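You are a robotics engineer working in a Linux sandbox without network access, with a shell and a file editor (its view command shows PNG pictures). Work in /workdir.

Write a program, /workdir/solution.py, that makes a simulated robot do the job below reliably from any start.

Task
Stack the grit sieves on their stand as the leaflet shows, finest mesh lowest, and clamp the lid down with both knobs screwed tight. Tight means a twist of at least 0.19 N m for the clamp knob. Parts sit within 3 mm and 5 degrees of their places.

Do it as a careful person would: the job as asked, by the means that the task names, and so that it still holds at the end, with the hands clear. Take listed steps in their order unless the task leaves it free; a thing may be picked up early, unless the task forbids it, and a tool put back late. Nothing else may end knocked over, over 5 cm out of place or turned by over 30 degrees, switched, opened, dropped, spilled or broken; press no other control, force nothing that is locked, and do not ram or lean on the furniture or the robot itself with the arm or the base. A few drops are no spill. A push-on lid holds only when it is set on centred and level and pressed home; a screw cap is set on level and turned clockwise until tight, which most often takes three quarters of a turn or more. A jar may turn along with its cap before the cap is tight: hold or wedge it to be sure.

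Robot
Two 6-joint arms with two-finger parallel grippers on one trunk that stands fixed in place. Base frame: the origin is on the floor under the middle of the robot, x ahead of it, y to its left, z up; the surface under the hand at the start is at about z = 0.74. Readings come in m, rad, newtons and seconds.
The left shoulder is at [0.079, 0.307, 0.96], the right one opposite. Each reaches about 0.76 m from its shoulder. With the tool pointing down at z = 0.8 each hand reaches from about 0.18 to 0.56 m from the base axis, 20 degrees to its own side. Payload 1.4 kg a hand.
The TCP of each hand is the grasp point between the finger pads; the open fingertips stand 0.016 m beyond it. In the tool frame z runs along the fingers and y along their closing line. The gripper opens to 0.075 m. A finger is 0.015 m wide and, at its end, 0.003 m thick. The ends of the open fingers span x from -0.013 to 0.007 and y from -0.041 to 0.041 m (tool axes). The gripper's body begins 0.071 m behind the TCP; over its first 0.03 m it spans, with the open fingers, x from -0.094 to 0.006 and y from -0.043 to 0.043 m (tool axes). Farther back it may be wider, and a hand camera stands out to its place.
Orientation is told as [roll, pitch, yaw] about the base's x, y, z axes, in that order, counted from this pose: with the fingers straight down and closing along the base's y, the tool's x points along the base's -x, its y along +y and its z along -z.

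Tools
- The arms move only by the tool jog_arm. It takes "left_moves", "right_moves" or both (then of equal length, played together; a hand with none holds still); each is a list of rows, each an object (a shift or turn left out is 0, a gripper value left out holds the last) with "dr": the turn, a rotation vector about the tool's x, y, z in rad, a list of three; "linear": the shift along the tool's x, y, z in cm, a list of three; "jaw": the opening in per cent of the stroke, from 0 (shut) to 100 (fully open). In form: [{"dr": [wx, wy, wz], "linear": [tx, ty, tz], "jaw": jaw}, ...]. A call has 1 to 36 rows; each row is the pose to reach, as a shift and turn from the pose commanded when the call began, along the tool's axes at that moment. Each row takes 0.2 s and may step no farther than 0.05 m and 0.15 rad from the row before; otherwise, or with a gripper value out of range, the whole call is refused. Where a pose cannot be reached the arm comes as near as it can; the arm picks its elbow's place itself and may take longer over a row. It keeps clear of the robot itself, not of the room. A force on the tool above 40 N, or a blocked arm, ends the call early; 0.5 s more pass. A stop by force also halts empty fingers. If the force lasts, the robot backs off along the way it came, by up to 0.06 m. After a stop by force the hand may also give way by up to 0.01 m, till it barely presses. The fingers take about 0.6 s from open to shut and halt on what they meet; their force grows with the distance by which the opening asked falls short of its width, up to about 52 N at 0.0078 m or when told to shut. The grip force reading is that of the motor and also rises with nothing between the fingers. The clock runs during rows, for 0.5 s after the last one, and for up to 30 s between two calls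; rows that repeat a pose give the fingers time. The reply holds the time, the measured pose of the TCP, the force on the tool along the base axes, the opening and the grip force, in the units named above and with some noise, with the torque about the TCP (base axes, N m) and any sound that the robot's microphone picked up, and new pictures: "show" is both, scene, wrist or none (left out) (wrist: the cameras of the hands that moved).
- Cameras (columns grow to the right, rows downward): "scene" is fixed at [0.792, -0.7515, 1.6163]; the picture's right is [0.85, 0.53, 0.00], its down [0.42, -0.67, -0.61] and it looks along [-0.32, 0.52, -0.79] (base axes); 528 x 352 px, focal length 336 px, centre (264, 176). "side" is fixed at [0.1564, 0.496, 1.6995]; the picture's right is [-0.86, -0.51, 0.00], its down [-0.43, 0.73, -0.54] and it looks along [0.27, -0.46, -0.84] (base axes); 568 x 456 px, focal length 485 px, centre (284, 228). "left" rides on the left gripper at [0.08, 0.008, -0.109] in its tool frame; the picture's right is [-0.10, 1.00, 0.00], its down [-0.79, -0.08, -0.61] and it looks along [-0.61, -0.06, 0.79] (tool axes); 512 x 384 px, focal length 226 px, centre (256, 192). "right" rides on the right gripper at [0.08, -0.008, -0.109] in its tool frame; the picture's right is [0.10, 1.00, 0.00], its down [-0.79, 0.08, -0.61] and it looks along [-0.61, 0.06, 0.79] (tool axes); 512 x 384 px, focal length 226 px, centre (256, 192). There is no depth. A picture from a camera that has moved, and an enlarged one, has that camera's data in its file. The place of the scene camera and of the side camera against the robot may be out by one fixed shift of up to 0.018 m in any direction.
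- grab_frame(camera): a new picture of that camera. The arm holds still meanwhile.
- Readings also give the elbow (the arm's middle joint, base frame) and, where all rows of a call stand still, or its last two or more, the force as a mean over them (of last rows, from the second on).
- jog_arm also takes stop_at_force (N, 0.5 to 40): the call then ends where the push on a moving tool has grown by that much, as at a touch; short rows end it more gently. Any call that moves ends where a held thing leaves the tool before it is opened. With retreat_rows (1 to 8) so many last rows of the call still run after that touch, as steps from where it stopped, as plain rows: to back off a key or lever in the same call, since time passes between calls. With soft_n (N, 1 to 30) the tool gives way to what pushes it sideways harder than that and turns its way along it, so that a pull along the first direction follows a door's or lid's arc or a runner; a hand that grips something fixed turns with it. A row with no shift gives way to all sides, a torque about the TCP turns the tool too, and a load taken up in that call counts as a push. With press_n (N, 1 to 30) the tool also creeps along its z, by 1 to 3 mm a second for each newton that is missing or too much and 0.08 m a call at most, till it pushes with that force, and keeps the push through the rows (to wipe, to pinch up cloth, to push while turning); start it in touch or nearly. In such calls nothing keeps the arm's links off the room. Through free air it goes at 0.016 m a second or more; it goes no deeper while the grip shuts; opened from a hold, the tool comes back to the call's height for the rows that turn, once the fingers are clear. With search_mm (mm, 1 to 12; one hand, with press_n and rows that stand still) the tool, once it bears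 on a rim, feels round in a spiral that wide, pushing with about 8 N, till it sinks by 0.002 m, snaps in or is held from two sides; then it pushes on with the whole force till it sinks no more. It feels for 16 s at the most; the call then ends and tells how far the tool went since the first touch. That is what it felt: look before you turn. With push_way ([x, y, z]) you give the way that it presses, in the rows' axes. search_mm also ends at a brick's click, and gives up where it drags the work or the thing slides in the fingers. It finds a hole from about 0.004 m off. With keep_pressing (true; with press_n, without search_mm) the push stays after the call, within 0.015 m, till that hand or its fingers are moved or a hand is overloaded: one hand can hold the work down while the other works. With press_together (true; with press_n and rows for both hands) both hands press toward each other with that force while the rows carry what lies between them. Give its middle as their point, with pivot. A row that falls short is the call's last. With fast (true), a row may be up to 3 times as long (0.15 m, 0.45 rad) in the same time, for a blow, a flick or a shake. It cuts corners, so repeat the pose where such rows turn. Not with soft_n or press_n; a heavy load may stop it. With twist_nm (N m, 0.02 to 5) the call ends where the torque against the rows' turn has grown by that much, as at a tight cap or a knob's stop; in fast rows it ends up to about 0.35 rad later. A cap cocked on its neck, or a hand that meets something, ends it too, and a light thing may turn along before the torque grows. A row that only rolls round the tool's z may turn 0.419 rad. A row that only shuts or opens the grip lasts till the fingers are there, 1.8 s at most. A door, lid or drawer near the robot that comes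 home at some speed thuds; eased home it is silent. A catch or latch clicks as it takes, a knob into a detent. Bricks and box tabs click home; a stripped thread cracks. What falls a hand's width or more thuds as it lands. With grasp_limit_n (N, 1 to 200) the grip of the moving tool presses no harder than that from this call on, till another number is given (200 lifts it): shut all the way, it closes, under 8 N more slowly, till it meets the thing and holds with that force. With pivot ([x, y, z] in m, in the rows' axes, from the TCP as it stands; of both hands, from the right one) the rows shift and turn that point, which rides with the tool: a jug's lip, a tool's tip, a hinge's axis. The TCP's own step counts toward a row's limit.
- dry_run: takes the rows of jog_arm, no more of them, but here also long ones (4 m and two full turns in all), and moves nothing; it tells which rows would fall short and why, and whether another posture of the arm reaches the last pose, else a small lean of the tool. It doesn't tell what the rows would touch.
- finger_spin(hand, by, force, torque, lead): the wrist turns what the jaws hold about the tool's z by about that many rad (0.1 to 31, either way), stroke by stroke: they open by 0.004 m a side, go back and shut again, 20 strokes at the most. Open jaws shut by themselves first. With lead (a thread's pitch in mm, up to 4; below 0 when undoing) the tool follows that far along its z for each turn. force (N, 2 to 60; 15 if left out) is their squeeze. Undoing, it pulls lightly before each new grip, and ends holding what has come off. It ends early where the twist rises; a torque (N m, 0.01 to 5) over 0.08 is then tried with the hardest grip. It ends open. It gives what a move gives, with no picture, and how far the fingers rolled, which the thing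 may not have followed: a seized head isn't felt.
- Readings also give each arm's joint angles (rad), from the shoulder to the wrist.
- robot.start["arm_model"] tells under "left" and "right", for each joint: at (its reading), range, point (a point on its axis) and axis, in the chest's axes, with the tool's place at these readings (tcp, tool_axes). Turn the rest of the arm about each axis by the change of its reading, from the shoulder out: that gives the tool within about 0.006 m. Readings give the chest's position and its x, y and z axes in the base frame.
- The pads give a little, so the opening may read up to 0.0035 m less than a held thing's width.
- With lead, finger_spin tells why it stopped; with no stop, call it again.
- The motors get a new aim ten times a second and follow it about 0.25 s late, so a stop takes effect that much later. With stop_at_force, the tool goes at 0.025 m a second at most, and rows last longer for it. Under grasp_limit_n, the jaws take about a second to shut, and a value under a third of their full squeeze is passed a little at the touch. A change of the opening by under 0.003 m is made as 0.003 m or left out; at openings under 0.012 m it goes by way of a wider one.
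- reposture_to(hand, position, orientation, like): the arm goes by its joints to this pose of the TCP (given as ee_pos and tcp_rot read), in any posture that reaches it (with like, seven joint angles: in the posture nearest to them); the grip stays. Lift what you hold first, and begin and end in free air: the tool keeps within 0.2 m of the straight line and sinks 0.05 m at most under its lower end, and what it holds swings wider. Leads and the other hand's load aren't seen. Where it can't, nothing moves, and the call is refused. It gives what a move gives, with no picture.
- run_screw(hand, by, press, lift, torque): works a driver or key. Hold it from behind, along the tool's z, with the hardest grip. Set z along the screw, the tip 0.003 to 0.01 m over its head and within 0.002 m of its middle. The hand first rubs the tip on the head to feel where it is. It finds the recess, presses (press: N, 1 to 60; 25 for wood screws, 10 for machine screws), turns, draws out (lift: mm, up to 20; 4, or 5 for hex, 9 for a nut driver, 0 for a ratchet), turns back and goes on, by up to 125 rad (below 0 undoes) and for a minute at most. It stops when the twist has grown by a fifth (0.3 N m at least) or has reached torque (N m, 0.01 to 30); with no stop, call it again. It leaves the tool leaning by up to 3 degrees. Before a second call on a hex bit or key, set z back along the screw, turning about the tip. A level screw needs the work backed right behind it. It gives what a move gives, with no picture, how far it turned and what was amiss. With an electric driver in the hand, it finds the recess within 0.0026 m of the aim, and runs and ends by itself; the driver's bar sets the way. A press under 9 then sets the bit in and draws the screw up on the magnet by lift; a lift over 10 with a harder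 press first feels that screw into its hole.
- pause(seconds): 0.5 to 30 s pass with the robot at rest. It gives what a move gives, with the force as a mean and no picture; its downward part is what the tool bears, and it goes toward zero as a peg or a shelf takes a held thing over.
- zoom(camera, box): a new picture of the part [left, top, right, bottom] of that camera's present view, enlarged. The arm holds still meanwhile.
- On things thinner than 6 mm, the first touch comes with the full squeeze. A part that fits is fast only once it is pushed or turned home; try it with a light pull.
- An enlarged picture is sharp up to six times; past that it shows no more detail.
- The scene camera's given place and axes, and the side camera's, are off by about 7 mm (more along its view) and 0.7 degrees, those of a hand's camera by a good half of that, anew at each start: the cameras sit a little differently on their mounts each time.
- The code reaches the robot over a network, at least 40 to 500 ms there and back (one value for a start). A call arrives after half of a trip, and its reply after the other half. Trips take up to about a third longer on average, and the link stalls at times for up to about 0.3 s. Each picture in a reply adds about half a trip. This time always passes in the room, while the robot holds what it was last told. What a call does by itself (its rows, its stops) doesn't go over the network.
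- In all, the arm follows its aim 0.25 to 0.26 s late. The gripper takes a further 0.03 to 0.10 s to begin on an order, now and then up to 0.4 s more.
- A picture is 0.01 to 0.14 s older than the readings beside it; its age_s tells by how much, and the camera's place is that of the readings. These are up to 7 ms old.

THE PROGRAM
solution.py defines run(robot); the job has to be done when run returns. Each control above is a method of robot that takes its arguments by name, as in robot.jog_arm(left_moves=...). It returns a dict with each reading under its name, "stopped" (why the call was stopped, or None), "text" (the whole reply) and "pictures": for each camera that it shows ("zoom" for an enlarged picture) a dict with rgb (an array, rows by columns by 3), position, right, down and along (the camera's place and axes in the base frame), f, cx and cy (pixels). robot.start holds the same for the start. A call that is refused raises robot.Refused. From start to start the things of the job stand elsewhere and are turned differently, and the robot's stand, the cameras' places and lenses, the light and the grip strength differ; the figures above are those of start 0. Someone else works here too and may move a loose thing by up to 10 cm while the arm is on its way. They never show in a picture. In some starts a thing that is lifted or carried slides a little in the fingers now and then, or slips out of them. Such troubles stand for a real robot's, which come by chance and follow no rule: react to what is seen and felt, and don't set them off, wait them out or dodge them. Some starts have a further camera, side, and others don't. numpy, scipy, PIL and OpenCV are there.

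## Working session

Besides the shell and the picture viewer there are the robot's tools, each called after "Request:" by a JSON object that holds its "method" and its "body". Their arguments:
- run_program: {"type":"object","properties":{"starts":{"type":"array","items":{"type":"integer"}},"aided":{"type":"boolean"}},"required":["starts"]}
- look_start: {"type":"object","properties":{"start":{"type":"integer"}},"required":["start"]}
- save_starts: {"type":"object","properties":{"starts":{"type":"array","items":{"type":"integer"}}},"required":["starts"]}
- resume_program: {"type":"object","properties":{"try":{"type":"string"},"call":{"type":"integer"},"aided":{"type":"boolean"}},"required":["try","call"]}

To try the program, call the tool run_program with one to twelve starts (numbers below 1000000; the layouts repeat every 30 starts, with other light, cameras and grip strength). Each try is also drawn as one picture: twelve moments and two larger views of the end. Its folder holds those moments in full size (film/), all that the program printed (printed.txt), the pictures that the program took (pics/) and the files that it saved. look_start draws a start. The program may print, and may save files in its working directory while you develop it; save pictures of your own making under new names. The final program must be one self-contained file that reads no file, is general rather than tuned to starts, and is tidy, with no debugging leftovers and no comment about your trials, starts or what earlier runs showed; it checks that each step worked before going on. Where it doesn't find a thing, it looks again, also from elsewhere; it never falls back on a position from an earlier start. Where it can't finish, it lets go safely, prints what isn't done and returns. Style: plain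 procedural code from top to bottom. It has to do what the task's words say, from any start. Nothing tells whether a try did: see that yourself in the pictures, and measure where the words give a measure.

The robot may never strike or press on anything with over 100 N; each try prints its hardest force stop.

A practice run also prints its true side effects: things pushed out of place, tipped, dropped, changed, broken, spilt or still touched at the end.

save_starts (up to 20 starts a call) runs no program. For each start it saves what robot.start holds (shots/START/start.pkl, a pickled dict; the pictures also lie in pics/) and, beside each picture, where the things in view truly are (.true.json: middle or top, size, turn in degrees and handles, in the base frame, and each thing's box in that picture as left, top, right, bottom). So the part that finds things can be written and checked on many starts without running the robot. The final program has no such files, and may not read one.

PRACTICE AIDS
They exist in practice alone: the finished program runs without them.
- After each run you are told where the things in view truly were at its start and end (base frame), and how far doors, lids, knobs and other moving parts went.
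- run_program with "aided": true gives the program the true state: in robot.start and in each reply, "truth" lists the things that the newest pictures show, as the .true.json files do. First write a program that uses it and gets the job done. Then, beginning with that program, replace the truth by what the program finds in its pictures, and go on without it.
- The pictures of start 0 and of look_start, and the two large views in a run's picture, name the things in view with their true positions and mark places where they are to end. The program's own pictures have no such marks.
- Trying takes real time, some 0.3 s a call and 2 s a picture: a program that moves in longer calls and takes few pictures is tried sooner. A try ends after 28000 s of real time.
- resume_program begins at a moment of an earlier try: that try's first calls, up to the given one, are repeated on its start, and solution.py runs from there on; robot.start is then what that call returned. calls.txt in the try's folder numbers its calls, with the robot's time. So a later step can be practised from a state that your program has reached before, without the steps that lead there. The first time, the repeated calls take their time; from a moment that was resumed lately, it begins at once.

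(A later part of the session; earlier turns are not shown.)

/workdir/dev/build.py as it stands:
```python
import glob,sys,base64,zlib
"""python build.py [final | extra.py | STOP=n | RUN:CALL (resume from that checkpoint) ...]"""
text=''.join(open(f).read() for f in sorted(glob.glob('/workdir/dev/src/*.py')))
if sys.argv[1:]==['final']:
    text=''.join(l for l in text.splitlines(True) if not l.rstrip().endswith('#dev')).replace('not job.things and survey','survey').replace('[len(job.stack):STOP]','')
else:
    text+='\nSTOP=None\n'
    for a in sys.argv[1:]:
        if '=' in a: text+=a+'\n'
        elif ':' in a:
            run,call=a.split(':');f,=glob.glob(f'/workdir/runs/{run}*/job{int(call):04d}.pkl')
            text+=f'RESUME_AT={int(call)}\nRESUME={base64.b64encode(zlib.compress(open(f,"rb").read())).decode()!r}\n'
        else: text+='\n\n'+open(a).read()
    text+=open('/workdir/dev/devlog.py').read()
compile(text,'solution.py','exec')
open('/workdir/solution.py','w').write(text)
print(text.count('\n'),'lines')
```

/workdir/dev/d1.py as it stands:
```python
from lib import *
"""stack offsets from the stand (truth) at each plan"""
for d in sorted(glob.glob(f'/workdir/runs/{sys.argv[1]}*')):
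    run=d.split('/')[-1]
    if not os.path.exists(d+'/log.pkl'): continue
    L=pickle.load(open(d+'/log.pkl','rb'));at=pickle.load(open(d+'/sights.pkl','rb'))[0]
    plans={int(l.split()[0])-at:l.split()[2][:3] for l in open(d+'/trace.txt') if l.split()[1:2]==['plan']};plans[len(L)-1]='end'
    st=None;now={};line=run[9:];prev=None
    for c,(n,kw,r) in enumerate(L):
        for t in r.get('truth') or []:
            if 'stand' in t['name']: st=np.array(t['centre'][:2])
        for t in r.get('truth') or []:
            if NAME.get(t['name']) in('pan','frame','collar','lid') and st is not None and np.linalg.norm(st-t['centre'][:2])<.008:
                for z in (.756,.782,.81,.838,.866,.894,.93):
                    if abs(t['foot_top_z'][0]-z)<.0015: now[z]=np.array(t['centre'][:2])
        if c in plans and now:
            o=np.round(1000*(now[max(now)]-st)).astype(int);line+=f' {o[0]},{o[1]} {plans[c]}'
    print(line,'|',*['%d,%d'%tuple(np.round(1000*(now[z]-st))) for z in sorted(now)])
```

Request:
{"method": "run_program", "body": {"starts": [210,211,212,213,214,215,216,217,218,219,220,221]}}

```text
start 210: the program ran to its end; ended at 1288 s after 693 calls; force stops 0; side effects: none; picture: runs/036_start210/film.png
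truly, at the start (base frame, m): sieve stand middle [0.46, -0.093, 0.863], turned -88.0 degrees; catch pan middle [0.406, 0.072, 0.757], turned -90.0 degrees; sieve frame middle [0.612, -0.028, 0.758], turned -87.0 degrees; red mesh insert middle [0.544, -0.282, 0.752], turned 84.0 degrees; sieve frame middle [0.613, 0.168, 0.758], turned 44.0 degrees; yellow mesh insert middle [0.353, -0.45, 0.752], turned 171.0 degrees; sieve frame middle [0.602, 0.314, 0.758], turned -63.0 degrees; green mesh insert middle [0.418, -0.265, 0.752], turned -100.0 degrees; sieve frame middle [0.396, 0.216, 0.758], turned 94.0 degrees; blue mesh insert middle [0.485, -0.412, 0.752], turned -91.0 degrees; filling collar middle [0.435, 0.42, 0.762], turned -5.0 degrees; sieve lid middle [0.6, -0.593, 0.755], turned 14.0 degrees; clamp bar middle [0.312, -0.134, 0.746], turned 83.0 degrees; clamp knob middle [0.301, -0.288, 0.747], turned 163.0 degrees; clamp knob middle [0.461, -0.519, 0.747], turned 54.0 degrees; small blue echeveria middle [0.386, 0.771, 0.77], turned -90.0 degrees
truly, at the end (base frame, m): sieve stand middle [0.46, -0.093, 0.863], turned -88.0 degrees; catch pan middle [0.46, -0.093, 0.773], turned -125.0 degrees; sieve frame middle [0.46, -0.093, 0.8], turned -113.0 degrees; red mesh insert middle [0.459, -0.094, 0.802], turned 84.0 degrees; sieve frame middle [0.46, -0.093, 0.828], turned 0.0 degrees; yellow mesh insert middle [0.459, -0.092, 0.83], turned -153.0 degrees; sieve frame middle [0.46, -0.093, 0.884], turned -104.0 degrees; green mesh insert middle [0.46, -0.093, 0.858], turned -93.0 degrees; sieve frame middle [0.46, -0.093, 0.856], turned 53.0 degrees; blue mesh insert middle [0.461, -0.093, 0.886], turned -53.0 degrees; filling collar middle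 [0.46, -0.093, 0.916], turned -83.0 degrees; sieve lid middle [0.46, -0.094, 0.945], turned 74.0 degrees; clamp bar middle [0.459, -0.093, 0.967], turned 92.0 degrees; clamp knob middle [0.462, -0.171, 0.98], turned 129.0 degrees; clamp knob middle [0.457, -0.015, 0.98], turned 108.0 degrees
A knob bears a twist of 0.31 N m.
A knob bears a twist of 0.32 N m.
The sieves are stacked and clamped.

start 211: the program ran to its end; ended at 1502 s after 687 calls; force stops 0; side effects: none; picture: runs/036_start211/film.png
truly, at the start (base frame, m): sieve stand middle [0.504, -0.221, 0.863], turned 9.0 degrees; catch pan middle [0.364, -0.057, 0.757], turned -74.0 degrees; sieve frame middle [0.52, -0.064, 0.758], turned -24.0 degrees; red mesh insert middle [0.451, -0.377, 0.752], turned 23.0 degrees; sieve frame middle [0.44, 0.07, 0.758], turned -103.0 degrees; yellow mesh insert middle [0.308, -0.578, 0.752], turned -81.0 degrees; sieve frame middle [0.468, 0.209, 0.758], turned 141.0 degrees; green mesh insert middle [0.276, -0.208, 0.752], turned 51.0 degrees; sieve frame middle [0.306, 0.072, 0.758], turned -78.0 degrees; blue mesh insert middle [0.498, -0.548, 0.752], turned -136.0 degrees; filling collar middle [0.297, 0.236, 0.762], turned 111.0 degrees; sieve lid middle [0.334, -0.76, 0.755], turned -156.0 degrees; clamp bar middle [0.259, -0.379, 0.746], turned 78.0 degrees; clamp knob middle [0.387, -0.632, 0.747], turned 25.0 degrees; clamp knob middle [0.395, -0.492, 0.747], turned -157.0 degrees; small blue echeveria middle [0.336, 0.621, 0.77], turned -90.0 degrees
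truly, at the end (base frame, m): sieve stand middle [0.504, -0.221, 0.863], turned 9.0 degrees; catch pan middle [0.503, -0.222, 0.773], turned -139.0 degrees; sieve frame middle [0.503, -0.221, 0.8], turned -64.0 degrees; red mesh insert middle [0.504, -0.221, 0.802], turned -37.0 degrees; sieve frame middle [0.503, -0.221, 0.828], turned -132.0 degrees; yellow mesh insert middle [0.503, -0.219, 0.83], turned 85.0 degrees; sieve frame middle [0.503, -0.221, 0.884], turned 60.0 degrees; green mesh insert middle [0.502, -0.22, 0.858], turned -62.0 degrees; sieve frame middle [0.503, -0.221, 0.856], turned -116.0 degrees; blue mesh insert middle [0.504, -0.222, 0.886], turned -16.0 degrees; filling collar middle [0.504, -0.22, 0.916], turned 42.0 degrees; sieve lid middle [0.504, -0.221, 0.945], turned -81.0 degrees; clamp bar middle [0.504, -0.221, 0.967], turned -172.0 degrees; clamp knob middle [0.427, -0.233, 0.98], turned 68.0 degrees; clamp knob middle [0.581, -0.209, 0.98], turned -132.0 degrees; small blue echeveria middle [0.336, 0.621, 0.77], turned -90.0 degrees
A knob bears a twist of 0.44 N m.
A knob bears a twist of 0.36 N m.
The sieves are stacked and clamped.

start 212: the program ran to its end; ended at 1649 s after 806 calls; force stops 0; side effects: none; picture: runs/036_start212/film.png
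truly, at the start (base frame, m): sieve stand middle [0.496, -0.2, 0.863], turned -90.0 degrees; catch pan middle [0.334, -0.02, 0.757], turned -22.0 degrees; sieve frame middle [0.344, -0.192, 0.758], turned 44.0 degrees; red mesh insert middle [0.546, -0.416, 0.752], turned -68.0 degrees; sieve frame middle [0.497, 0.058, 0.758], turned -150.0 degrees; yellow mesh insert middle [0.411, -0.541, 0.752], turned -8.0 degrees; sieve frame middle [0.702, 0.251, 0.758], turned 146.0 degrees; green mesh insert middle [0.419, -0.418, 0.752], turned 102.0 degrees; sieve frame middle [0.358, 0.099, 0.758], turned 5.0 degrees; blue mesh insert middle [0.618, -0.535, 0.752], turned 121.0 degrees; filling collar middle [0.429, 0.215, 0.762], turned 14.0 degrees; sieve lid middle [0.554, -0.69, 0.755], turned 116.0 degrees; clamp bar middle [0.651, -0.216, 0.746], turned 100.0 degrees; clamp knob middle [0.3, -0.413, 0.747], turned 75.0 degrees; clamp knob middle [0.524, -0.542, 0.747], turned 38.0 degrees
truly, at the end (base frame, m): sieve stand middle [0.496, -0.2, 0.863], turned -90.0 degrees; catch pan middle [0.496, -0.2, 0.773], turned -32.0 degrees; sieve frame middle [0.496, -0.201, 0.8], turned 55.0 degrees; red mesh insert middle [0.495, -0.201, 0.802], turned -46.0 degrees; sieve frame middle [0.496, -0.201, 0.828], turned -122.0 degrees; yellow mesh insert middle [0.495, -0.202, 0.83], turned 30.0 degrees; sieve frame middle [0.496, -0.201, 0.884], turned 100.0 degrees; green mesh insert middle [0.496, -0.2, 0.858], turned 119.0 degrees; sieve frame middle [0.496, -0.201, 0.856], turned 4.0 degrees; blue mesh insert middle [0.497, -0.2, 0.886], turned 161.0 degrees; filling collar middle [0.496, -0.201, 0.916], turned -30.0 degrees; sieve lid middle [0.495, -0.2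, 0.945], turned 165.0 degrees; clamp bar middle [0.496, -0.201, 0.967], turned -90.0 degrees; clamp knob middle [0.496, -0.278, 0.98], turned 94.0 degrees; clamp knob middle [0.496, -0.122, 0.98], turned 62.0 degrees; small blue echeveria middle [0.386, 0.671, 0.77], turned -90.0 degrees
The frame slipped out of the fingers.
A knob bears a twist of 0.37 N m.
A knob bears a twist of 0.40 N m.
The sieves are stacked and clamped.

start 213: the program ran to its end; ended at 1869 s after 875 calls; force stops 0; side effects: none; picture: runs/036_start213/film.png
truly, at the start (base frame, m): sieve stand middle [0.535, 0.049, 0.863], turned -139.0 degrees; catch pan middle [0.464, 0.227, 0.757], turned -77.0 degrees; sieve frame middle [0.478, 0.399, 0.758], turned 112.0 degrees; red mesh insert middle [0.522, -0.126, 0.752], turned -95.0 degrees; sieve frame middle [0.605, 0.3, 0.758], turned -2.0 degrees; yellow mesh insert middle [0.417, -0.425, 0.752], turned 37.0 degrees; sieve frame middle [0.325, 0.481, 0.758], turned -144.0 degrees; green mesh insert middle [0.295, -0.184, 0.752], turned -145.0 degrees; sieve frame middle [0.304, 0.098, 0.758], turned -145.0 degrees; blue mesh insert middle [0.476, -0.258, 0.752], turned -173.0 degrees; filling collar middle [0.279, 0.339, 0.762], turned 85.0 degrees; sieve lid middle [0.577, -0.417, 0.755], turned 177.0 degrees; clamp bar middle [0.388, 0.048, 0.746], turned -90.0 degrees; clamp knob middle [0.604, -0.124, 0.747], turned -58.0 degrees; clamp knob middle [0.441, -0.113, 0.747], turned 106.0 degrees
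truly, at the end (base frame, m): sieve stand middle [0.535, 0.049, 0.863], turned -139.0 degrees; catch pan middle [0.536, 0.048, 0.773], turned -62.0 degrees; sieve frame middle [0.536, 0.049, 0.856], turned 115.0 degrees; red mesh insert middle [0.537, 0.048, 0.802], turned -132.0 degrees; sieve frame middle [0.536, 0.049, 0.828], turned 17.0 degrees; yellow mesh insert middle [0.537, 0.049, 0.83], turned 104.0 degrees; sieve frame middle [0.535, 0.049, 0.884], turned 180.0 degrees; green mesh insert middle [0.535, 0.05, 0.858], turned -122.0 degrees; sieve frame middle [0.536, 0.048, 0.8], turned -93.0 degrees; blue mesh insert middle [0.536, 0.049, 0.886], turned -117.0 degrees; filling collar middle [0.535, 0.05, 0.916], turned 110.0 degrees; sieve lid middle [0.535, 0.05, 0.945], turned -138.0 degrees; clamp bar middle [0.535, 0.05, 0.967], turned -139.0 degrees; clamp knob middle [0.594, 0.1, 0.98], turned -22.0 degrees; clamp knob middle [0.476, -0.002, 0.98], turned 91.0 degrees
The pan slipped out of the fingers.
A knob bears a twist of 0.34 N m.
A knob bears a twist of 0.37 N m.
The sieves are stacked and clamped.

start 214: the program ran to its end; ended at 1585 s after 773 calls; force stops 0; side effects: none; picture: runs/036_start214/film.png
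truly, at the start (base frame, m): sieve stand middle [0.471, -0.285, 0.863], turned -180.0 degrees; catch pan middle [0.424, -0.126, 0.757], turned -86.0 degrees; sieve frame middle [0.543, -0.122, 0.758], turned 31.0 degrees; red mesh insert middle [0.421, -0.418, 0.752], turned 8.0 degrees; sieve frame middle [0.585, 0.025, 0.758], turned 4.0 degrees; yellow mesh insert middle [0.351, -0.517, 0.752], turned -89.0 degrees; sieve frame middle [0.619, 0.184, 0.758], turned 24.0 degrees; green mesh insert middle [0.413, -0.746, 0.752], turned 179.0 degrees; sieve frame middle [0.372, 0.056, 0.758], turned 8.0 degrees; blue mesh insert middle [0.533, -0.494, 0.752], turned 62.0 degrees; filling collar middle [0.385, 0.186, 0.762], turned -140.0 degrees; sieve lid middle [0.515, -0.774, 0.755], turned -7.0 degrees; clamp bar middle [0.297, -0.236, 0.746], turned -71.0 degrees; clamp knob middle [0.561, -0.678, 0.747], turned 10.0 degrees; clamp knob middle [0.44, -0.638, 0.747], turned -137.0 degrees; small blue echeveria middle [0.386, 0.571, 0.77], turned -90.0 degrees
truly, at the end (base frame, m): sieve stand middle [0.471, -0.285, 0.863], turned -180.0 degrees; catch pan middle [0.472, -0.285, 0.773], turned -81.0 degrees; sieve frame middle [0.471, -0.285, 0.8], turned 25.0 degrees; red mesh insert middle [0.472, -0.286, 0.802], turned 97.0 degrees; sieve frame middle [0.471, -0.285, 0.828], turned 5.0 degrees; yellow mesh insert middle [0.47, -0.285, 0.83], turned 46.0 degrees; sieve frame middle [0.47, -0.284, 0.884], turned -30.0 degrees; green mesh insert middle [0.47, -0.285, 0.858], turned 148.0 degrees; sieve frame middle [0.471, -0.284, 0.856], turned -34.0 degrees; blue mesh insert middle [0.47, -0.283, 0.886], turned 21.0 degrees; filling collar middle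 [0.471, -0.284, 0.916], turned 164.0 degrees; sieve lid middle [0.47, -0.285, 0.945], turned -23.0 degrees; clamp bar middle [0.472, -0.285, 0.967], turned 0.0 degrees; clamp knob middle [0.393, -0.285, 0.98], turned 29.0 degrees; clamp knob middle [0.549, -0.284, 0.98], turned -120.0 degrees; small blue echeveria middle [0.386, 0.571, 0.77], turned -90.0 degrees
A knob bears a twist of 0.40 N m.
A knob bears a twist of 0.37 N m.
The sieves are stacked and clamped.

start 215: the program ran to its end; ended at 1449 s after 724 calls; force stops 0; side effects: none; picture: runs/036_start215/film.png
truly, at the start (base frame, m): sieve stand middle [0.406, 0.14, 0.863], turned 4.0 degrees; catch pan middle [0.264, 0.269, 0.757], turned 95.0 degrees; sieve frame middle [0.404, 0.435, 0.758], turned 30.0 degrees; red mesh insert middle [0.53, -0.08, 0.752], turned -6.0 degrees; sieve frame middle [0.571, 0.408, 0.758], turned -9.0 degrees; yellow mesh insert middle [0.288, -0.171, 0.752], turned 73.0 degrees; sieve frame middle [0.485, 0.568, 0.758], turned 91.0 degrees; green mesh insert middle [0.568, 0.064, 0.752], turned 5.0 degrees; sieve frame middle [0.271, 0.431, 0.758], turned 176.0 degrees; blue mesh insert middle [0.403, -0.112, 0.752], turned 7.0 degrees; filling collar middle [0.366, 0.572, 0.762], turned 50.0 degrees; sieve lid middle [0.445, -0.287, 0.755], turned -33.0 degrees; clamp bar middle [0.238, 0.109, 0.746], turned 88.0 degrees; clamp knob middle [0.56, -0.417, 0.747], turned -168.0 degrees; clamp knob middle [0.531, -0.188, 0.747], turned 154.0 degrees
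truly, at the end (base frame, m): sieve stand middle [0.406, 0.14, 0.863], turned 4.0 degrees; catch pan middle [0.406, 0.14, 0.773], turned 77.0 degrees; sieve frame middle [0.406, 0.141, 0.8], turned -21.0 degrees; red mesh insert middle [0.405, 0.14, 0.802], turned 51.0 degrees; sieve frame middle [0.405, 0.14, 0.828], turned -42.0 degrees; yellow mesh insert middle [0.406, 0.141, 0.83], turned 103.0 degrees; sieve frame middle [0.406, 0.14, 0.884], turned 74.0 degrees; green mesh insert middle [0.404, 0.14, 0.858], turned -77.0 degrees; sieve frame middle [0.405, 0.14, 0.856], turned 135.0 degrees; blue mesh insert middle [0.407, 0.14, 0.886], turned -13.0 degrees; filling collar middle [0.406, 0.141, 0.916], turned -34.0 degrees; sieve lid middle [0.407, 0.141, 0.945], turned 20.0 degrees; clamp bar middle [0.406, 0.141, 0.967], turned -176.0 degrees; clamp knob middle [0.328, 0.135, 0.98], turned -116.0 degrees; clamp knob middle [0.484, 0.145, 0.98], turned 109.0 degrees
A knob bears a twist of 0.39 N m.
A knob bears a twist of 0.41 N m.
The sieves are stacked and clamped.

start 216: the program ran to its end; ended at 1277 s after 656 calls; force stops 0; side effects: none; picture: runs/036_start216/film.png
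truly, at the start (base frame, m): sieve stand middle [0.477, 0.054, 0.863], turned -85.0 degrees; catch pan middle [0.247, 0.158, 0.757], turned -172.0 degrees; sieve frame middle [0.464, 0.225, 0.758], turned -76.0 degrees; red mesh insert middle [0.47, -0.128, 0.752], turned -95.0 degrees; sieve frame middle [0.304, 0.275, 0.758], turned 110.0 degrees; yellow mesh insert middle [0.294, -0.347, 0.752], turned -163.0 degrees; sieve frame middle [0.559, 0.514, 0.758], turned -124.0 degrees; green mesh insert middle [0.365, -0.165, 0.752], turned -178.0 degrees; sieve frame middle [0.454, 0.35, 0.758], turned -176.0 degrees; blue mesh insert middle [0.46, -0.233, 0.752], turned -88.0 degrees; filling collar middle [0.328, 0.465, 0.762], turned -65.0 degrees; sieve lid middle [0.248, -0.142, 0.755], turned -79.0 degrees; clamp bar middle [0.348, 0.074, 0.746], turned -81.0 degrees; clamp knob middle [0.615, -0.3, 0.747], turned -95.0 degrees; clamp knob middle [0.323, -0.24, 0.747], turned -62.0 degrees
truly, at the end (base frame, m): sieve stand middle [0.477, 0.054, 0.863], turned -85.0 degrees; catch pan middle [0.478, 0.055, 0.773], turned 108.0 degrees; sieve frame middle [0.478, 0.055, 0.8], turned -89.0 degrees; red mesh insert middle [0.477, 0.054, 0.802], turned -103.0 degrees; sieve frame middle [0.477, 0.055, 0.828], turned 7.0 degrees; yellow mesh insert middle [0.476, 0.054, 0.83], turned -95.0 degrees; sieve frame middle [0.476, 0.054, 0.884], turned 146.0 degrees; green mesh insert middle [0.476, 0.055, 0.858], turned -115.0 degrees; sieve frame middle [0.476, 0.054, 0.856], turned 120.0 degrees; blue mesh insert middle [0.477, 0.055, 0.886], turned -70.0 degrees; filling collar middle [0.477, 0.054, 0.916], turned -125.0 degrees; sieve lid middle [0.478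, 0.054, 0.945], turned -35.0 degrees; clamp bar middle [0.477, 0.055, 0.967], turned -86.0 degrees; clamp knob middle [0.471, 0.132, 0.98], turned -64.0 degrees; clamp knob middle [0.484, -0.024, 0.98], turned -97.0 degrees
A knob bears a twist of 0.37 N m.
A knob bears a twist of 0.31 N m.
The sieves are stacked and clamped.

start 217: the program ran to its end; ended at 1624 s after 695 calls; force stops 0; side effects: none; picture: runs/036_start217/film.png
truly, at the start (base frame, m): sieve stand middle [0.459, 0.057, 0.863], turned -92.0 degrees; catch pan middle [0.289, 0.21, 0.757], turned 109.0 degrees; sieve frame middle [0.546, 0.232, 0.758], turned -10.0 degrees; red mesh insert middle [0.32, 0.046, 0.752], turned -78.0 degrees; sieve frame middle [0.61, 0.368, 0.758], turned 40.0 degrees; yellow mesh insert middle [0.281, -0.29, 0.752], turned -20.0 degrees; sieve frame middle [0.489, 0.517, 0.758], turned -128.0 degrees; green mesh insert middle [0.295, -0.126, 0.752], turned 70.0 degrees; sieve frame middle [0.433, 0.367, 0.758], turned -115.0 degrees; blue mesh insert middle [0.546, -0.24, 0.752], turned -112.0 degrees; filling collar middle [0.282, 0.436, 0.762], turned 47.0 degrees; sieve lid middle [0.532, -0.363, 0.755], turned 162.0 degrees; clamp bar middle [0.485, -0.122, 0.746], turned -156.0 degrees; clamp knob middle [0.449, -0.245, 0.747], turned 28.0 degrees; clamp knob middle [0.376, -0.459, 0.747], turned 131.0 degrees
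truly, at the end (base frame, m): sieve stand middle [0.459, 0.057, 0.863], turned -92.0 degrees; catch pan middle [0.46, 0.057, 0.773], turned 112.0 degrees; sieve frame middle [0.46, 0.057, 0.8], turned -68.0 degrees; red mesh insert middle [0.46, 0.057, 0.802], turned -18.0 degrees; sieve frame middle [0.46, 0.057, 0.856], turned -28.0 degrees; yellow mesh insert middle [0.461, 0.058, 0.83], turned -65.0 degrees; sieve frame middle [0.46, 0.057, 0.884], turned 143.0 degrees; green mesh insert middle [0.459, 0.057, 0.858], turned 123.0 degrees; sieve frame middle [0.46, 0.058, 0.828], turned 162.0 degrees; blue mesh insert middle [0.461, 0.057, 0.886], turned -102.0 degrees; filling collar middle [0.459, 0.057, 0.916], turned -38.0 degrees; sieve lid middle [0.46, 0.057, 0.945], turned -146.0 degrees; clamp bar middle [0.459, 0.056, 0.967], turned -92.0 degrees; clamp knob middle [0.462, 0.135, 0.98], turned 83.0 degrees; clamp knob middle [0.457, -0.021, 0.98], turned 172.0 degrees
A knob bears a twist of 0.38 N m.
A knob bears a twist of 0.35 N m.
The sieves are stacked and clamped.

start 218: the program ran to its end; ended at 1447 s after 742 calls; force stops 0; side effects: none; picture: runs/036_start218/film.png
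truly, at the start (base frame, m): sieve stand middle [0.486, 0.125, 0.863], turned -115.0 degrees; catch pan middle [0.379, 0.331, 0.757], turned -82.0 degrees; sieve frame middle [0.529, 0.31, 0.758], turned 79.0 degrees; red mesh insert middle [0.267, -0.054, 0.752], turned 34.0 degrees; sieve frame middle [0.437, 0.452, 0.758], turned -82.0 degrees; yellow mesh insert middle [0.3, -0.235, 0.752], turned -87.0 degrees; sieve frame middle [0.317, 0.516, 0.758], turned -176.0 degrees; green mesh insert middle [0.402, -0.071, 0.752], turned 152.0 degrees; sieve frame middle [0.236, 0.385, 0.758], turned -62.0 degrees; blue mesh insert middle [0.303, -0.357, 0.752], turned -71.0 degrees; filling collar middle [0.404, 0.647, 0.762], turned -94.0 degrees; sieve lid middle [0.53, -0.12, 0.755], turned -162.0 degrees; clamp bar middle [0.296, 0.14, 0.746], turned -86.0 degrees; clamp knob middle [0.578, -0.259, 0.747], turned -52.0 degrees; clamp knob middle [0.421, -0.268, 0.747], turned -166.0 degrees; leaflet middle [0.699, 0.096, 0.873], turned -90.0 degrees
truly, at the end (base frame, m): sieve stand middle [0.485, 0.125, 0.863], turned -115.0 degrees; catch pan middle [0.485, 0.125, 0.773], turned -104.0 degrees; sieve frame middle [0.486, 0.125, 0.8], turned 84.0 degrees; red mesh insert middle [0.485, 0.125, 0.802], turned 71.0 degrees; sieve frame middle [0.486, 0.125, 0.828], turned -87.0 degrees; yellow mesh insert middle [0.487, 0.125, 0.83], turned -41.0 degrees; sieve frame middle [0.485, 0.126, 0.884], turned -171.0 degrees; green mesh insert middle [0.486, 0.126, 0.858], turned 174.0 degrees; sieve frame middle [0.486, 0.126, 0.856], turned 145.0 degrees; blue mesh insert middle [0.485, 0.125, 0.886], turned -13.0 degrees; filling collar middle [0.486, 0.126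, 0.916], turned -129.0 degrees; sieve lid middle [0.485, 0.125, 0.945], turned -148.0 degrees; clamp bar middle [0.485, 0.126, 0.967], turned -116.0 degrees; clamp knob middle [0.519, 0.196, 0.98], turned -6.0 degrees; clamp knob middle [0.452, 0.055, 0.98], turned -142.0 degrees
The frame slipped out of the fingers.
A knob bears a twist of 0.35 N m.
A knob bears a twist of 0.34 N m.
The sieves are stacked and clamped.

start 219: the program ran to its end; ended at 1626 s after 719 calls; force stops 0; side effects: none; picture: runs/036_start219/film.png
truly, at the start (base frame, m): sieve stand middle [0.468, 0.135, 0.863], turned -88.0 degrees; catch pan middle [0.31, 0.234, 0.757], turned -108.0 degrees; sieve frame middle [0.283, 0.071, 0.758], turned -79.0 degrees; red mesh insert middle [0.604, 0.049, 0.752], turned -15.0 degrees; sieve frame middle [0.485, 0.358, 0.758], turned -142.0 degrees; yellow mesh insert middle [0.352, -0.219, 0.752], turned -177.0 degrees; sieve frame middle [0.606, 0.538, 0.758], turned 119.0 degrees; green mesh insert middle [0.302, -0.103, 0.752], turned 139.0 degrees; sieve frame middle [0.341, 0.371, 0.758], turned -24.0 degrees; blue mesh insert middle [0.367, -0.369, 0.752], turned -124.0 degrees; filling collar middle [0.387, 0.498, 0.762], turned 110.0 degrees; sieve lid middle [0.522, -0.341, 0.755], turned 165.0 degrees; clamp bar middle [0.545, -0.103, 0.746], turned -154.0 degrees; clamp knob middle [0.445, -0.011, 0.747], turned 98.0 degrees; clamp knob middle [0.607, -0.242, 0.747], turned -32.0 degrees
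truly, at the end (base frame, m): sieve stand middle [0.468, 0.135, 0.863], turned -88.0 degrees; catch pan middle [0.468, 0.135, 0.773], turned -117.0 degrees; sieve frame middle [0.469, 0.134, 0.8], turned -90.0 degrees; red mesh insert middle [0.468, 0.135, 0.802], turned -22.0 degrees; sieve frame middle [0.468, 0.135, 0.828], turned 153.0 degrees; yellow mesh insert middle [0.469, 0.135, 0.83], turned -125.0 degrees; sieve frame middle [0.467, 0.134, 0.884], turned 68.0 degrees; green mesh insert middle [0.468, 0.135, 0.858], turned -170.0 degrees; sieve frame middle [0.468, 0.135, 0.856], turned -94.0 degrees; blue mesh insert middle [0.467, 0.135, 0.886], turned -82.0 degrees; filling collar middle [0.467, 0.134, 0.916], turned 37.0 degrees; sieve lid middle [0.468, 0.135, 0.945], turned -143.0 degrees; clamp bar middle [0.468, 0.136, 0.967], turned -88.0 degrees; clamp knob middle [0.47, 0.057, 0.98], turned 13.0 degrees; clamp knob middle [0.465, 0.213, 0.98], turned 25.0 degrees
A knob bears a twist of 0.39 N m.
A knob bears a twist of 0.40 N m.
The sieves are stacked and clamped.

start 220: the program ran to its end; ended at 1315 s after 705 calls; force stops 0; side effects: none; picture: runs/036_start220/film.png
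truly, at the start (base frame, m): sieve stand middle [0.488, 0.143, 0.863], turned 145.0 degrees; catch pan middle [0.265, 0.194, 0.757], turned -90.0 degrees; sieve frame middle [0.488, 0.345, 0.758], turned -175.0 degrees; red mesh insert middle [0.441, -0.019, 0.752], turned -89.0 degrees; sieve frame middle [0.255, 0.451, 0.758], turned -7.0 degrees; yellow mesh insert middle [0.253, 0.076, 0.752], turned 94.0 degrees; sieve frame middle [0.318, 0.329, 0.758], turned -7.0 degrees; green mesh insert middle [0.298, -0.238, 0.752], turned 156.0 degrees; sieve frame middle [0.495, 0.475, 0.758], turned -15.0 degrees; blue mesh insert middle [0.43, -0.188, 0.752], turned -131.0 degrees; filling collar middle [0.393, 0.605, 0.762], turned -155.0 degrees; sieve lid middle [0.474, -0.34, 0.755], turned -81.0 degrees; clamp bar middle [0.336, 0.15, 0.746], turned -90.0 degrees; clamp knob middle [0.367, -0.077, 0.747], turned 179.0 degrees; clamp knob middle [0.32, -0.012, 0.747], turned 100.0 degrees; leaflet middle [0.744, 0.153, 0.873], turned -91.0 degrees
truly, at the end (base frame, m): sieve stand middle [0.488, 0.143, 0.863], turned 144.0 degrees; catch pan middle [0.488, 0.144, 0.773], turned -129.0 degrees; sieve frame middle [0.488, 0.143, 0.8], turned 169.0 degrees; red mesh insert middle [0.488, 0.143, 0.802], turned -105.0 degrees; sieve frame middle [0.488, 0.144, 0.884], turned -84.0 degrees; yellow mesh insert middle [0.487, 0.143, 0.83], turned -140.0 degrees; sieve frame middle [0.488, 0.143, 0.828], turned -50.0 degrees; green mesh insert middle [0.489, 0.144, 0.858], turned -89.0 degrees; sieve frame middle [0.489, 0.144, 0.856], turned -69.0 degrees; blue mesh insert middle [0.488, 0.145, 0.886], turned -107.0 degrees; filling collar middle [0.489,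 0.145, 0.916], turned 133.0 degrees; sieve lid middle [0.488, 0.144, 0.945], turned -29.0 degrees; clamp bar middle [0.489, 0.143, 0.967], turned -36.0 degrees; clamp knob middle [0.425, 0.189, 0.98], turned -158.0 degrees; clamp knob middle [0.552, 0.098, 0.98], turned 111.0 degrees
A knob bears a twist of 0.43 N m.
A knob bears a twist of 0.35 N m.
The sieves are stacked and clamped.

start 221: the program ran to its end; ended at 1471 s after 719 calls; force stops 0; side effects: none; picture: runs/036_start221/film.png
truly, at the start (base frame, m): sieve stand middle [0.488, 0.104, 0.863], turned -87.0 degrees; catch pan middle [0.301, -0.007, 0.757], turned 103.0 degrees; sieve frame middle [0.447, 0.289, 0.758], turned -115.0 degrees; red mesh insert middle [0.613, -0.091, 0.752], turned 58.0 degrees; sieve frame middle [0.58, 0.414, 0.758], turned 73.0 degrees; yellow mesh insert middle [0.621, 0.077, 0.752], turned -106.0 degrees; sieve frame middle [0.363, 0.421, 0.758], turned -86.0 degrees; green mesh insert middle [0.314, 0.17, 0.752], turned -172.0 degrees; sieve frame middle [0.322, 0.282, 0.758], turned 174.0 degrees; blue mesh insert middle [0.348, -0.394, 0.752], turned 155.0 degrees; filling collar middle [0.348, 0.544, 0.762], turned -136.0 degrees; sieve lid middle [0.594, -0.322, 0.755], turned 86.0 degrees; clamp bar middle [0.386, 0.1, 0.746], turned -90.0 degrees; clamp knob middle [0.524, -0.209, 0.747], turned -71.0 degrees; clamp knob middle [0.356, -0.141, 0.747], turned 124.0 degrees
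truly, at the end (base frame, m): sieve stand middle [0.487, 0.104, 0.863], turned -86.0 degrees; catch pan middle [0.487, 0.103, 0.773], turned 116.0 degrees; sieve frame middle [0.487, 0.104, 0.8], turned -164.0 degrees; red mesh insert middle [0.487, 0.104, 0.802], turned 55.0 degrees; sieve frame middle [0.487, 0.102, 0.856], turned 1.0 degrees; yellow mesh insert middle [0.488, 0.103, 0.83], turned -144.0 degrees; sieve frame middle [0.487, 0.101, 0.884], turned -160.0 degrees; green mesh insert middle [0.488, 0.102, 0.858], turned -149.0 degrees; sieve frame middle [0.487, 0.103, 0.828], turned 132.0 degrees; blue mesh insert middle [0.487, 0.101, 0.886], turned -136.0 degrees; filling collar middle [0.488, 0.102, 0.916], turned 141.0 degrees; sieve lid middle [0.489, 0.102, 0.945], turned 124.0 degrees; clamp bar middle [0.488, 0.104, 0.967], turned -86.0 degrees; clamp knob middle [0.483, 0.182, 0.98], turned -13.0 degrees; clamp knob middle [0.492, 0.026, 0.98], turned 105.0 degrees
A knob bears a twist of 0.35 N m.
A knob bears a twist of 0.34 N m.
The sieves are stacked and clamped.
```

```bash
cd /workdir; cmp solution.py dev/final_v2.py && echo same; ls runs/036_start221 | head; ls runs/036_start221/pics | wc -l; head -c 600 runs/036_start221/calls.txt; cat dev/c5.py | head -30
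```

```text
same
calls.txt
film
film.png
pics
printed.txt
solution.py
428
1 2.0 s jog_arm
2 4.5 s jog_arm
3 9.9 s jog_arm
4 13.9 s jog_arm
5 14.1 s zoom
6 14.5 s zoom
7 16.3 s zoom
8 19.8 s jog_arm
9 19.9 s zoom
10 21.9 s zoom
11 26.1 s jog_arm
12 26.3 s zoom
13 28.6 s zoom
14 34.3 s jog_arm
15 34.4 s zoom
16 37.0 s zoom
17 42.3 s jog_arm
18 42.4 s zoom
19 43.4 s zoom
20 48.4 s jog_arm
21 48.5 s zoom
22 50.9 s zoom
23 51.2 s zoom
24 56.2 s jog_arm
25 56.3 s zoom
26 58.5 s zoom
27 61.4 s jog_arm
28 63.7 s jog_arm
29 63.8 s zoom
30 64.2 s zoom
31 64.6 s zoom
32 68.4 s jog_arm
33 68.6 s zoom
34 69.1 s zoom
35 73.1 s jog_arm
36 73.2 s zoom
37 73.8 s zoom
38 77.8 s jog_afrom lib import *
import re
rows=[]
for d in sorted(glob.glob('/workdir/runs/'+sys.argv[1]+'*')):
    if not os.path.exists(d+'/sights.pkl'): continue
    run=d.split('/')[-1];L,S,truth=raw(run);line=''
    for l in open(d+'/trace.txt'):
        w=l.split()
        if len(w)>1 and w[1]=='lean':
            c=int(w[0]);lean=np.array([float(x) for x in re.search(r'\[(.*)\]',l)[1].split()])[:2]
            s=[s for s in S if s.call==c and s.name=='stand'][-1];h=[x for x in S if x.call<=c and x.name==s.held and x.fit][-1]
            try:
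                ring=truth(c,s.held,h.fit.world[:3,3])[0];st=truth(c,'stand',ring)[0]
                nxt=[x for x in S if x.call>c][0];after=truth(nxt.call,s.held,ring)[0]
            except Exception: continue
            ray=(h.fit.world-s.camera)[:2,3];ray/=np.linalg.norm(ray);R=np.array([ray,[-ray[1],ray[0]]])
            true=1000*(st-ring)[:2];rows.append((*R@(lean-true),*R@true,*R@(1000*(st-after)[:2]),ring[2]))
            line+=' (%+.1f %+.1f)'%tuple(R@(lean-true))
    if len(sys.argv)>2: print(run[4:],line)
r=np.array(rows)
for z in (.782,.81,.838,.866,.894,.93):
    x=r[abs(r[:,6]-z)<.01];print(z,len(x),'err mean',x[:,:2].mean(0).round(1),'sd',x[:,:2].std(0).round(1),'true lean',x[:,2:4].mean(0).round(1),x[:,2:4].std(0).round(1),'after',x[:,4:6].mean(0).round(1),x[:,4:6].std(0).round(1))
```

View /workdir/runs/036_start221/film.png

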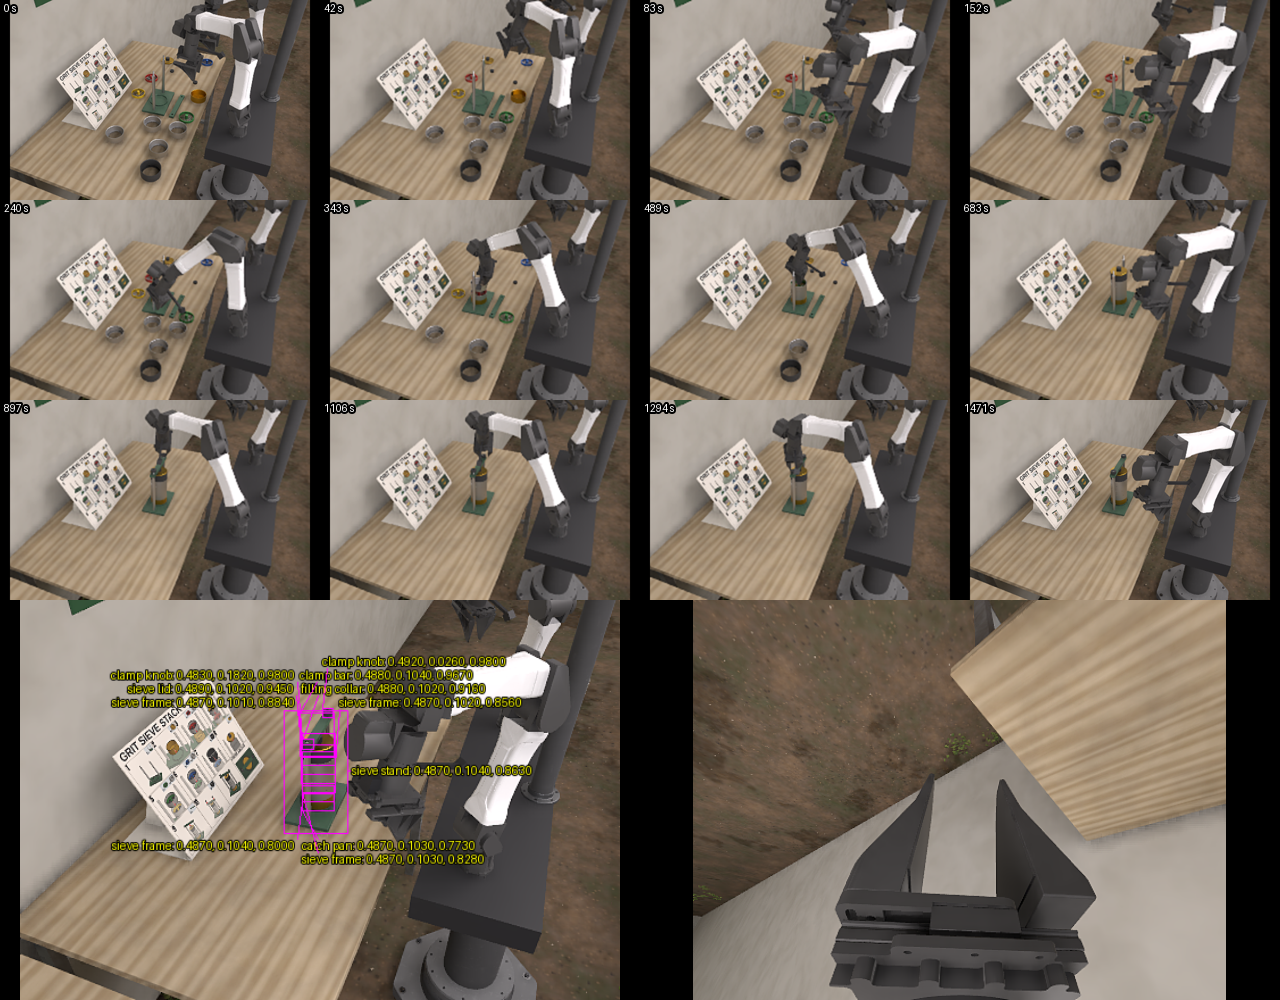

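```bash
cd /workdir/dev; python build.py
```

```text
1799 lines
```

Request:
{"method": "run_program", "body": {"starts": [221], "aided": true}}

```text
start 221: the program ran to its end; ended at 1537 s after 762 calls; force stops 0; side effects: none; picture: runs/037_start221/film.png
truly, at the start (base frame, m): sieve stand middle [0.488, 0.104, 0.863], turned -87.0 degrees; catch pan middle [0.301, -0.007, 0.757], turned 103.0 degrees; sieve frame middle [0.447, 0.289, 0.758], turned -115.0 degrees; red mesh insert middle [0.613, -0.091, 0.752], turned 58.0 degrees; sieve frame middle [0.58, 0.414, 0.758], turned 73.0 degrees; yellow mesh insert middle [0.621, 0.077, 0.752], turned -106.0 degrees; sieve frame middle [0.363, 0.421, 0.758], turned -86.0 degrees; green mesh insert middle [0.314, 0.17, 0.752], turned -172.0 degrees; sieve frame middle [0.322, 0.282, 0.758], turned 174.0 degrees; blue mesh insert middle [0.348, -0.394, 0.752], turned 155.0 degrees; filling collar middle [0.348, 0.544, 0.762], turned -136.0 degrees; sieve lid middle [0.594, -0.322, 0.755], turned 86.0 degrees; clamp bar middle [0.386, 0.1, 0.746], turned -90.0 degrees; clamp knob middle [0.524, -0.209, 0.747], turned -71.0 degrees; clamp knob middle [0.356, -0.141, 0.747], turned 124.0 degrees
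truly, at the end (base frame, m): sieve stand middle [0.487, 0.103, 0.863], turned -87.0 degrees; catch pan middle [0.487, 0.104, 0.773], turned 116.0 degrees; sieve frame middle [0.488, 0.105, 0.8], turned -153.0 degrees; red mesh insert middle [0.488, 0.106, 0.802], turned 52.0 degrees; sieve frame middle [0.487, 0.104, 0.856], turned 2.0 degrees; yellow mesh insert middle [0.489, 0.105, 0.83], turned -134.0 degrees; sieve frame middle [0.488, 0.104, 0.884], turned 176.0 degrees; green mesh insert middle [0.487, 0.104, 0.858], turned -149.0 degrees; sieve frame middle [0.488, 0.105, 0.828], turned 135.0 degrees; blue mesh insert middle [0.488, 0.105, 0.886], turned -142.0 degrees; filling collar middle [0.488, 0.103, 0.916], turned 138.0 degrees; sieve lid middle [0.488, 0.103, 0.945], turned 134.0 degrees; clamp bar middle [0.488, 0.103, 0.967], turned -87.0 degrees; clamp knob middle [0.483, 0.181, 0.98], turned -15.0 degrees; clamp knob middle [0.492, 0.026, 0.98], turned 106.0 degrees
A knob bears a twist of 0.37 N m.
A knob bears a twist of 0.46 N m.
The sieves are stacked and clamped.
```

```bash
cd /workdir/dev; export OMP_NUM_THREADS=1; cp final_v2.py ../solution.py; python d1.py 037; python c5.py 037 v 2>/dev/null | head -1; python c5.py 034 v 2>/dev/null | cut -c1-170; grep -B1 " lean " ../runs/037_start221/trace.txt | grep -v "^--" | cut -c1-110
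```

```text
221 -1,0 fra -1,0 red -1,0 fra 3,3 yel 3,3 fra 0,0 gre 0,0 fra 1,0 blu 1,0 col 2,1 lid 0,-1 bar 0,-1 kno 0,-1 kno 0,-1 kno 0,-1 tig 0,0 tig 1,0 end | 0,1 1,2 1,2 0,1 1,1 1,0 1,0
start221  (+0.7 -0.6) (-0.2 -0.5) (+0.1 -0.1) (-0.2 +0.0) (+2.1 +1.3) (-0.4 -0.6) (-0.4 -0.6) (-0.9 -0.3) (-0.2 -0.4)
start158  (-0.4 +0.5) (-0.6 +0.6) (-0.3 +0.5) (+0.8 -0.2) (+0.4 -0.3) (+0.2 -0.0) (-0.2 -0.5) (-0.2 +0.2) (-0.4 -0.4)
start159  (-0.1 -0.1) (-0.6 +0.2) (+0.6 +0.1) (-0.6 -0.2) (+0.0 +0.4) (-0.5 -0.0) (-0.2 +0.1) (-0.4 -0.1) (-0.5 +0.2)
start161  (+0.0 -0.8) (+0.2 +0.1) (-0.8 -0.6) (+0.1 -0.2) (+0.3 -0.7) (-0.5 -0.3) (-1.0 -0.3)
start165  (+0.7 +0.1) (-0.3 +0.1) (+0.4 +0.4) (+0.5 +0.7) (+0.1 +0.2) (-0.1 +0.6) (-0.0 -0.1) (-0.1 +0.6) (+0.0 +0.9)
start166  (+0.4 +0.3) (-0.4 +0.1) (-0.2 -0.0) (+0.3 -0.4) (+0.3 -0.0) (-0.1 -0.0) (+0.1 -0.2) (-0.0 -0.6) (+0.4 -0.2)
start167  (-0.2 -0.3) (+0.0 +0.4) (-0.1 +0.1) (-0.1 -0.3) (+0.0 -0.9) (-0.4 -0.1) (-0.5 +0.1) (-0.3 +0.2) (+0.3 -0.2)
start168  (-0.6 +0.5) (+0.3 +0.2) (+0.1 -0.5) (-0.8 +0.6) (-0.0 +0.8) (+0.1 +0.6) (-0.4 +0.1) (+0.5 +0.1) (-0.3 +0.0)
start169  (+0.6 -0.2) (+0.5 +0.2) (+1.1 +0.1) (-0.8 -0.5) (-1.0 -0.5) (+0.3 -0.2) (+0.2 -0.2) (+0.7 +0.2) (-0.1 +0.1)
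start174  (+0.4 +0.2) (+0.5 +0.3) (-0.3 -0.2) (+0.1 +0.1) (+0.3 +0.5) (+0.2 -0.1) (+0.5 -0.2) (+0.4 -0.1)
start175  (-0.1 +0.1) (+0.6 +0.0) (+0.3 +0.4) (+4.6 +2.5) (-0.0 -0.1) (+0.0 +0.4) (+0.0 +0.4) (-0.1 -0.6)
start178  (+0.4 +0.0)
start182  (-0.6 -0.2) (-0.8 -0.2) (-0.4 -0.5) (-0.5 +0.5) (-0.0 -0.2) (-0.4 +0.3) (+0.2 -0.5) (+0.0 -0.2) (+0.1 +0.3)
0.782 12 err mean [0.1 0. ] sd [0.4 0.4] true lean [-0.2  0.1] [0.6 0.6] after [ 0.5 -0. ] [0.5 0.4]
0.81 11 err mean [-0.   0.2] sd [0.5 0.2] true lean [ 0.3 -0.7] [0.8 0.8] after [0.7 0.1] [0.5 0.6]
0.838 11 err mean [ 0.1 -0. ] sd [0.5 0.4] true lean [ 0.3 -0.2] [0.8 1. ] after [ 0.3 -0.3] [0.6 0.6]
0.866 11 err mean [0.3 0.2] sd [1.4 0.8] true lean [0. 0.] [1.4 1. ] after [ 0.1 -0. ] [0.9 0.7]
0.894 11 err mean [ 0.  -0.1] sd [0.4 0.5] true lean [-0.   0.2] [1.2 0.9] after [ 0.4 -0.1] [0.4 0.7]
0.93 40 err mean [-0.1  0. ] sd [0.3 0.3] true lean [-0.1 -0.4] [1.  0.9] after [-0.  -0.1] [0.9 0.8]
150   see stand sc 0.40 sh 0.24 d [0.2 -2.0 -0.3] tilt 0.2 sd [0.2 0.1 0.3] v0150_31.jpg
150 lean [1.0 -0.878 -0]
204   see stand sc 0.44 sh 0.15 d [0.6 -1.3 -0.6] tilt 0.3 sd [0.1 0.2 0.4] v0204_63.jpg
204 lean [-0.535 0.966 -0]
261   see stand sc 0.45 sh 0.14 d [-0 -1.5 -1.6] tilt 0.2 sd [0.1 0.2 0.4] v0261_98.jpg
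261 lean [-0.989 -2.1 -0]
311   see stand sc 0.28 sh 0.16 d [1.2 -1.7 1.0] tilt 0.1 sd [0.1 0.4 0.2] v0311_130.jpg
311 lean [-1.0 0.167 0]
377   see stand sc 0.50 sh 0.14 d [3.9 -0.6 -2.4] tilt 0.1 sd [0.2 0.2 0.5] v0377_171.jpg
377 lean [1.5 -1.2 -0]
400   see stand sc 0.41 sh 0.22 d [-0.8 0.1 -0.6] tilt 0.1 sd [0.3 0.2 0.1] v0400_185.jpg
400 lean [-3.9 -2.7 -0]
402   see stand sc 0.45 sh 0.23 d [-1.5 0.4 -0.5] tilt 0.2 sd [0.3 0.1 0.1] v0402_186.jpg
402 lean [-0.907 -0.695 -0]
404   see stand sc 0.43 sh 0.23 d [-1.3 0.4 -0.3] tilt 0.1 sd [0.3 0.2 0.1] v0404_187.jpg
404 lean [1.5 0.197 -0]
406   see stand sc 0.46 sh 0.23 d [-1.0 0.5 -0.1] tilt 0.0 sd [0.3 0.2 0.1] v0406_188.jpg
406 lean [0.083 0.542 -0]
```

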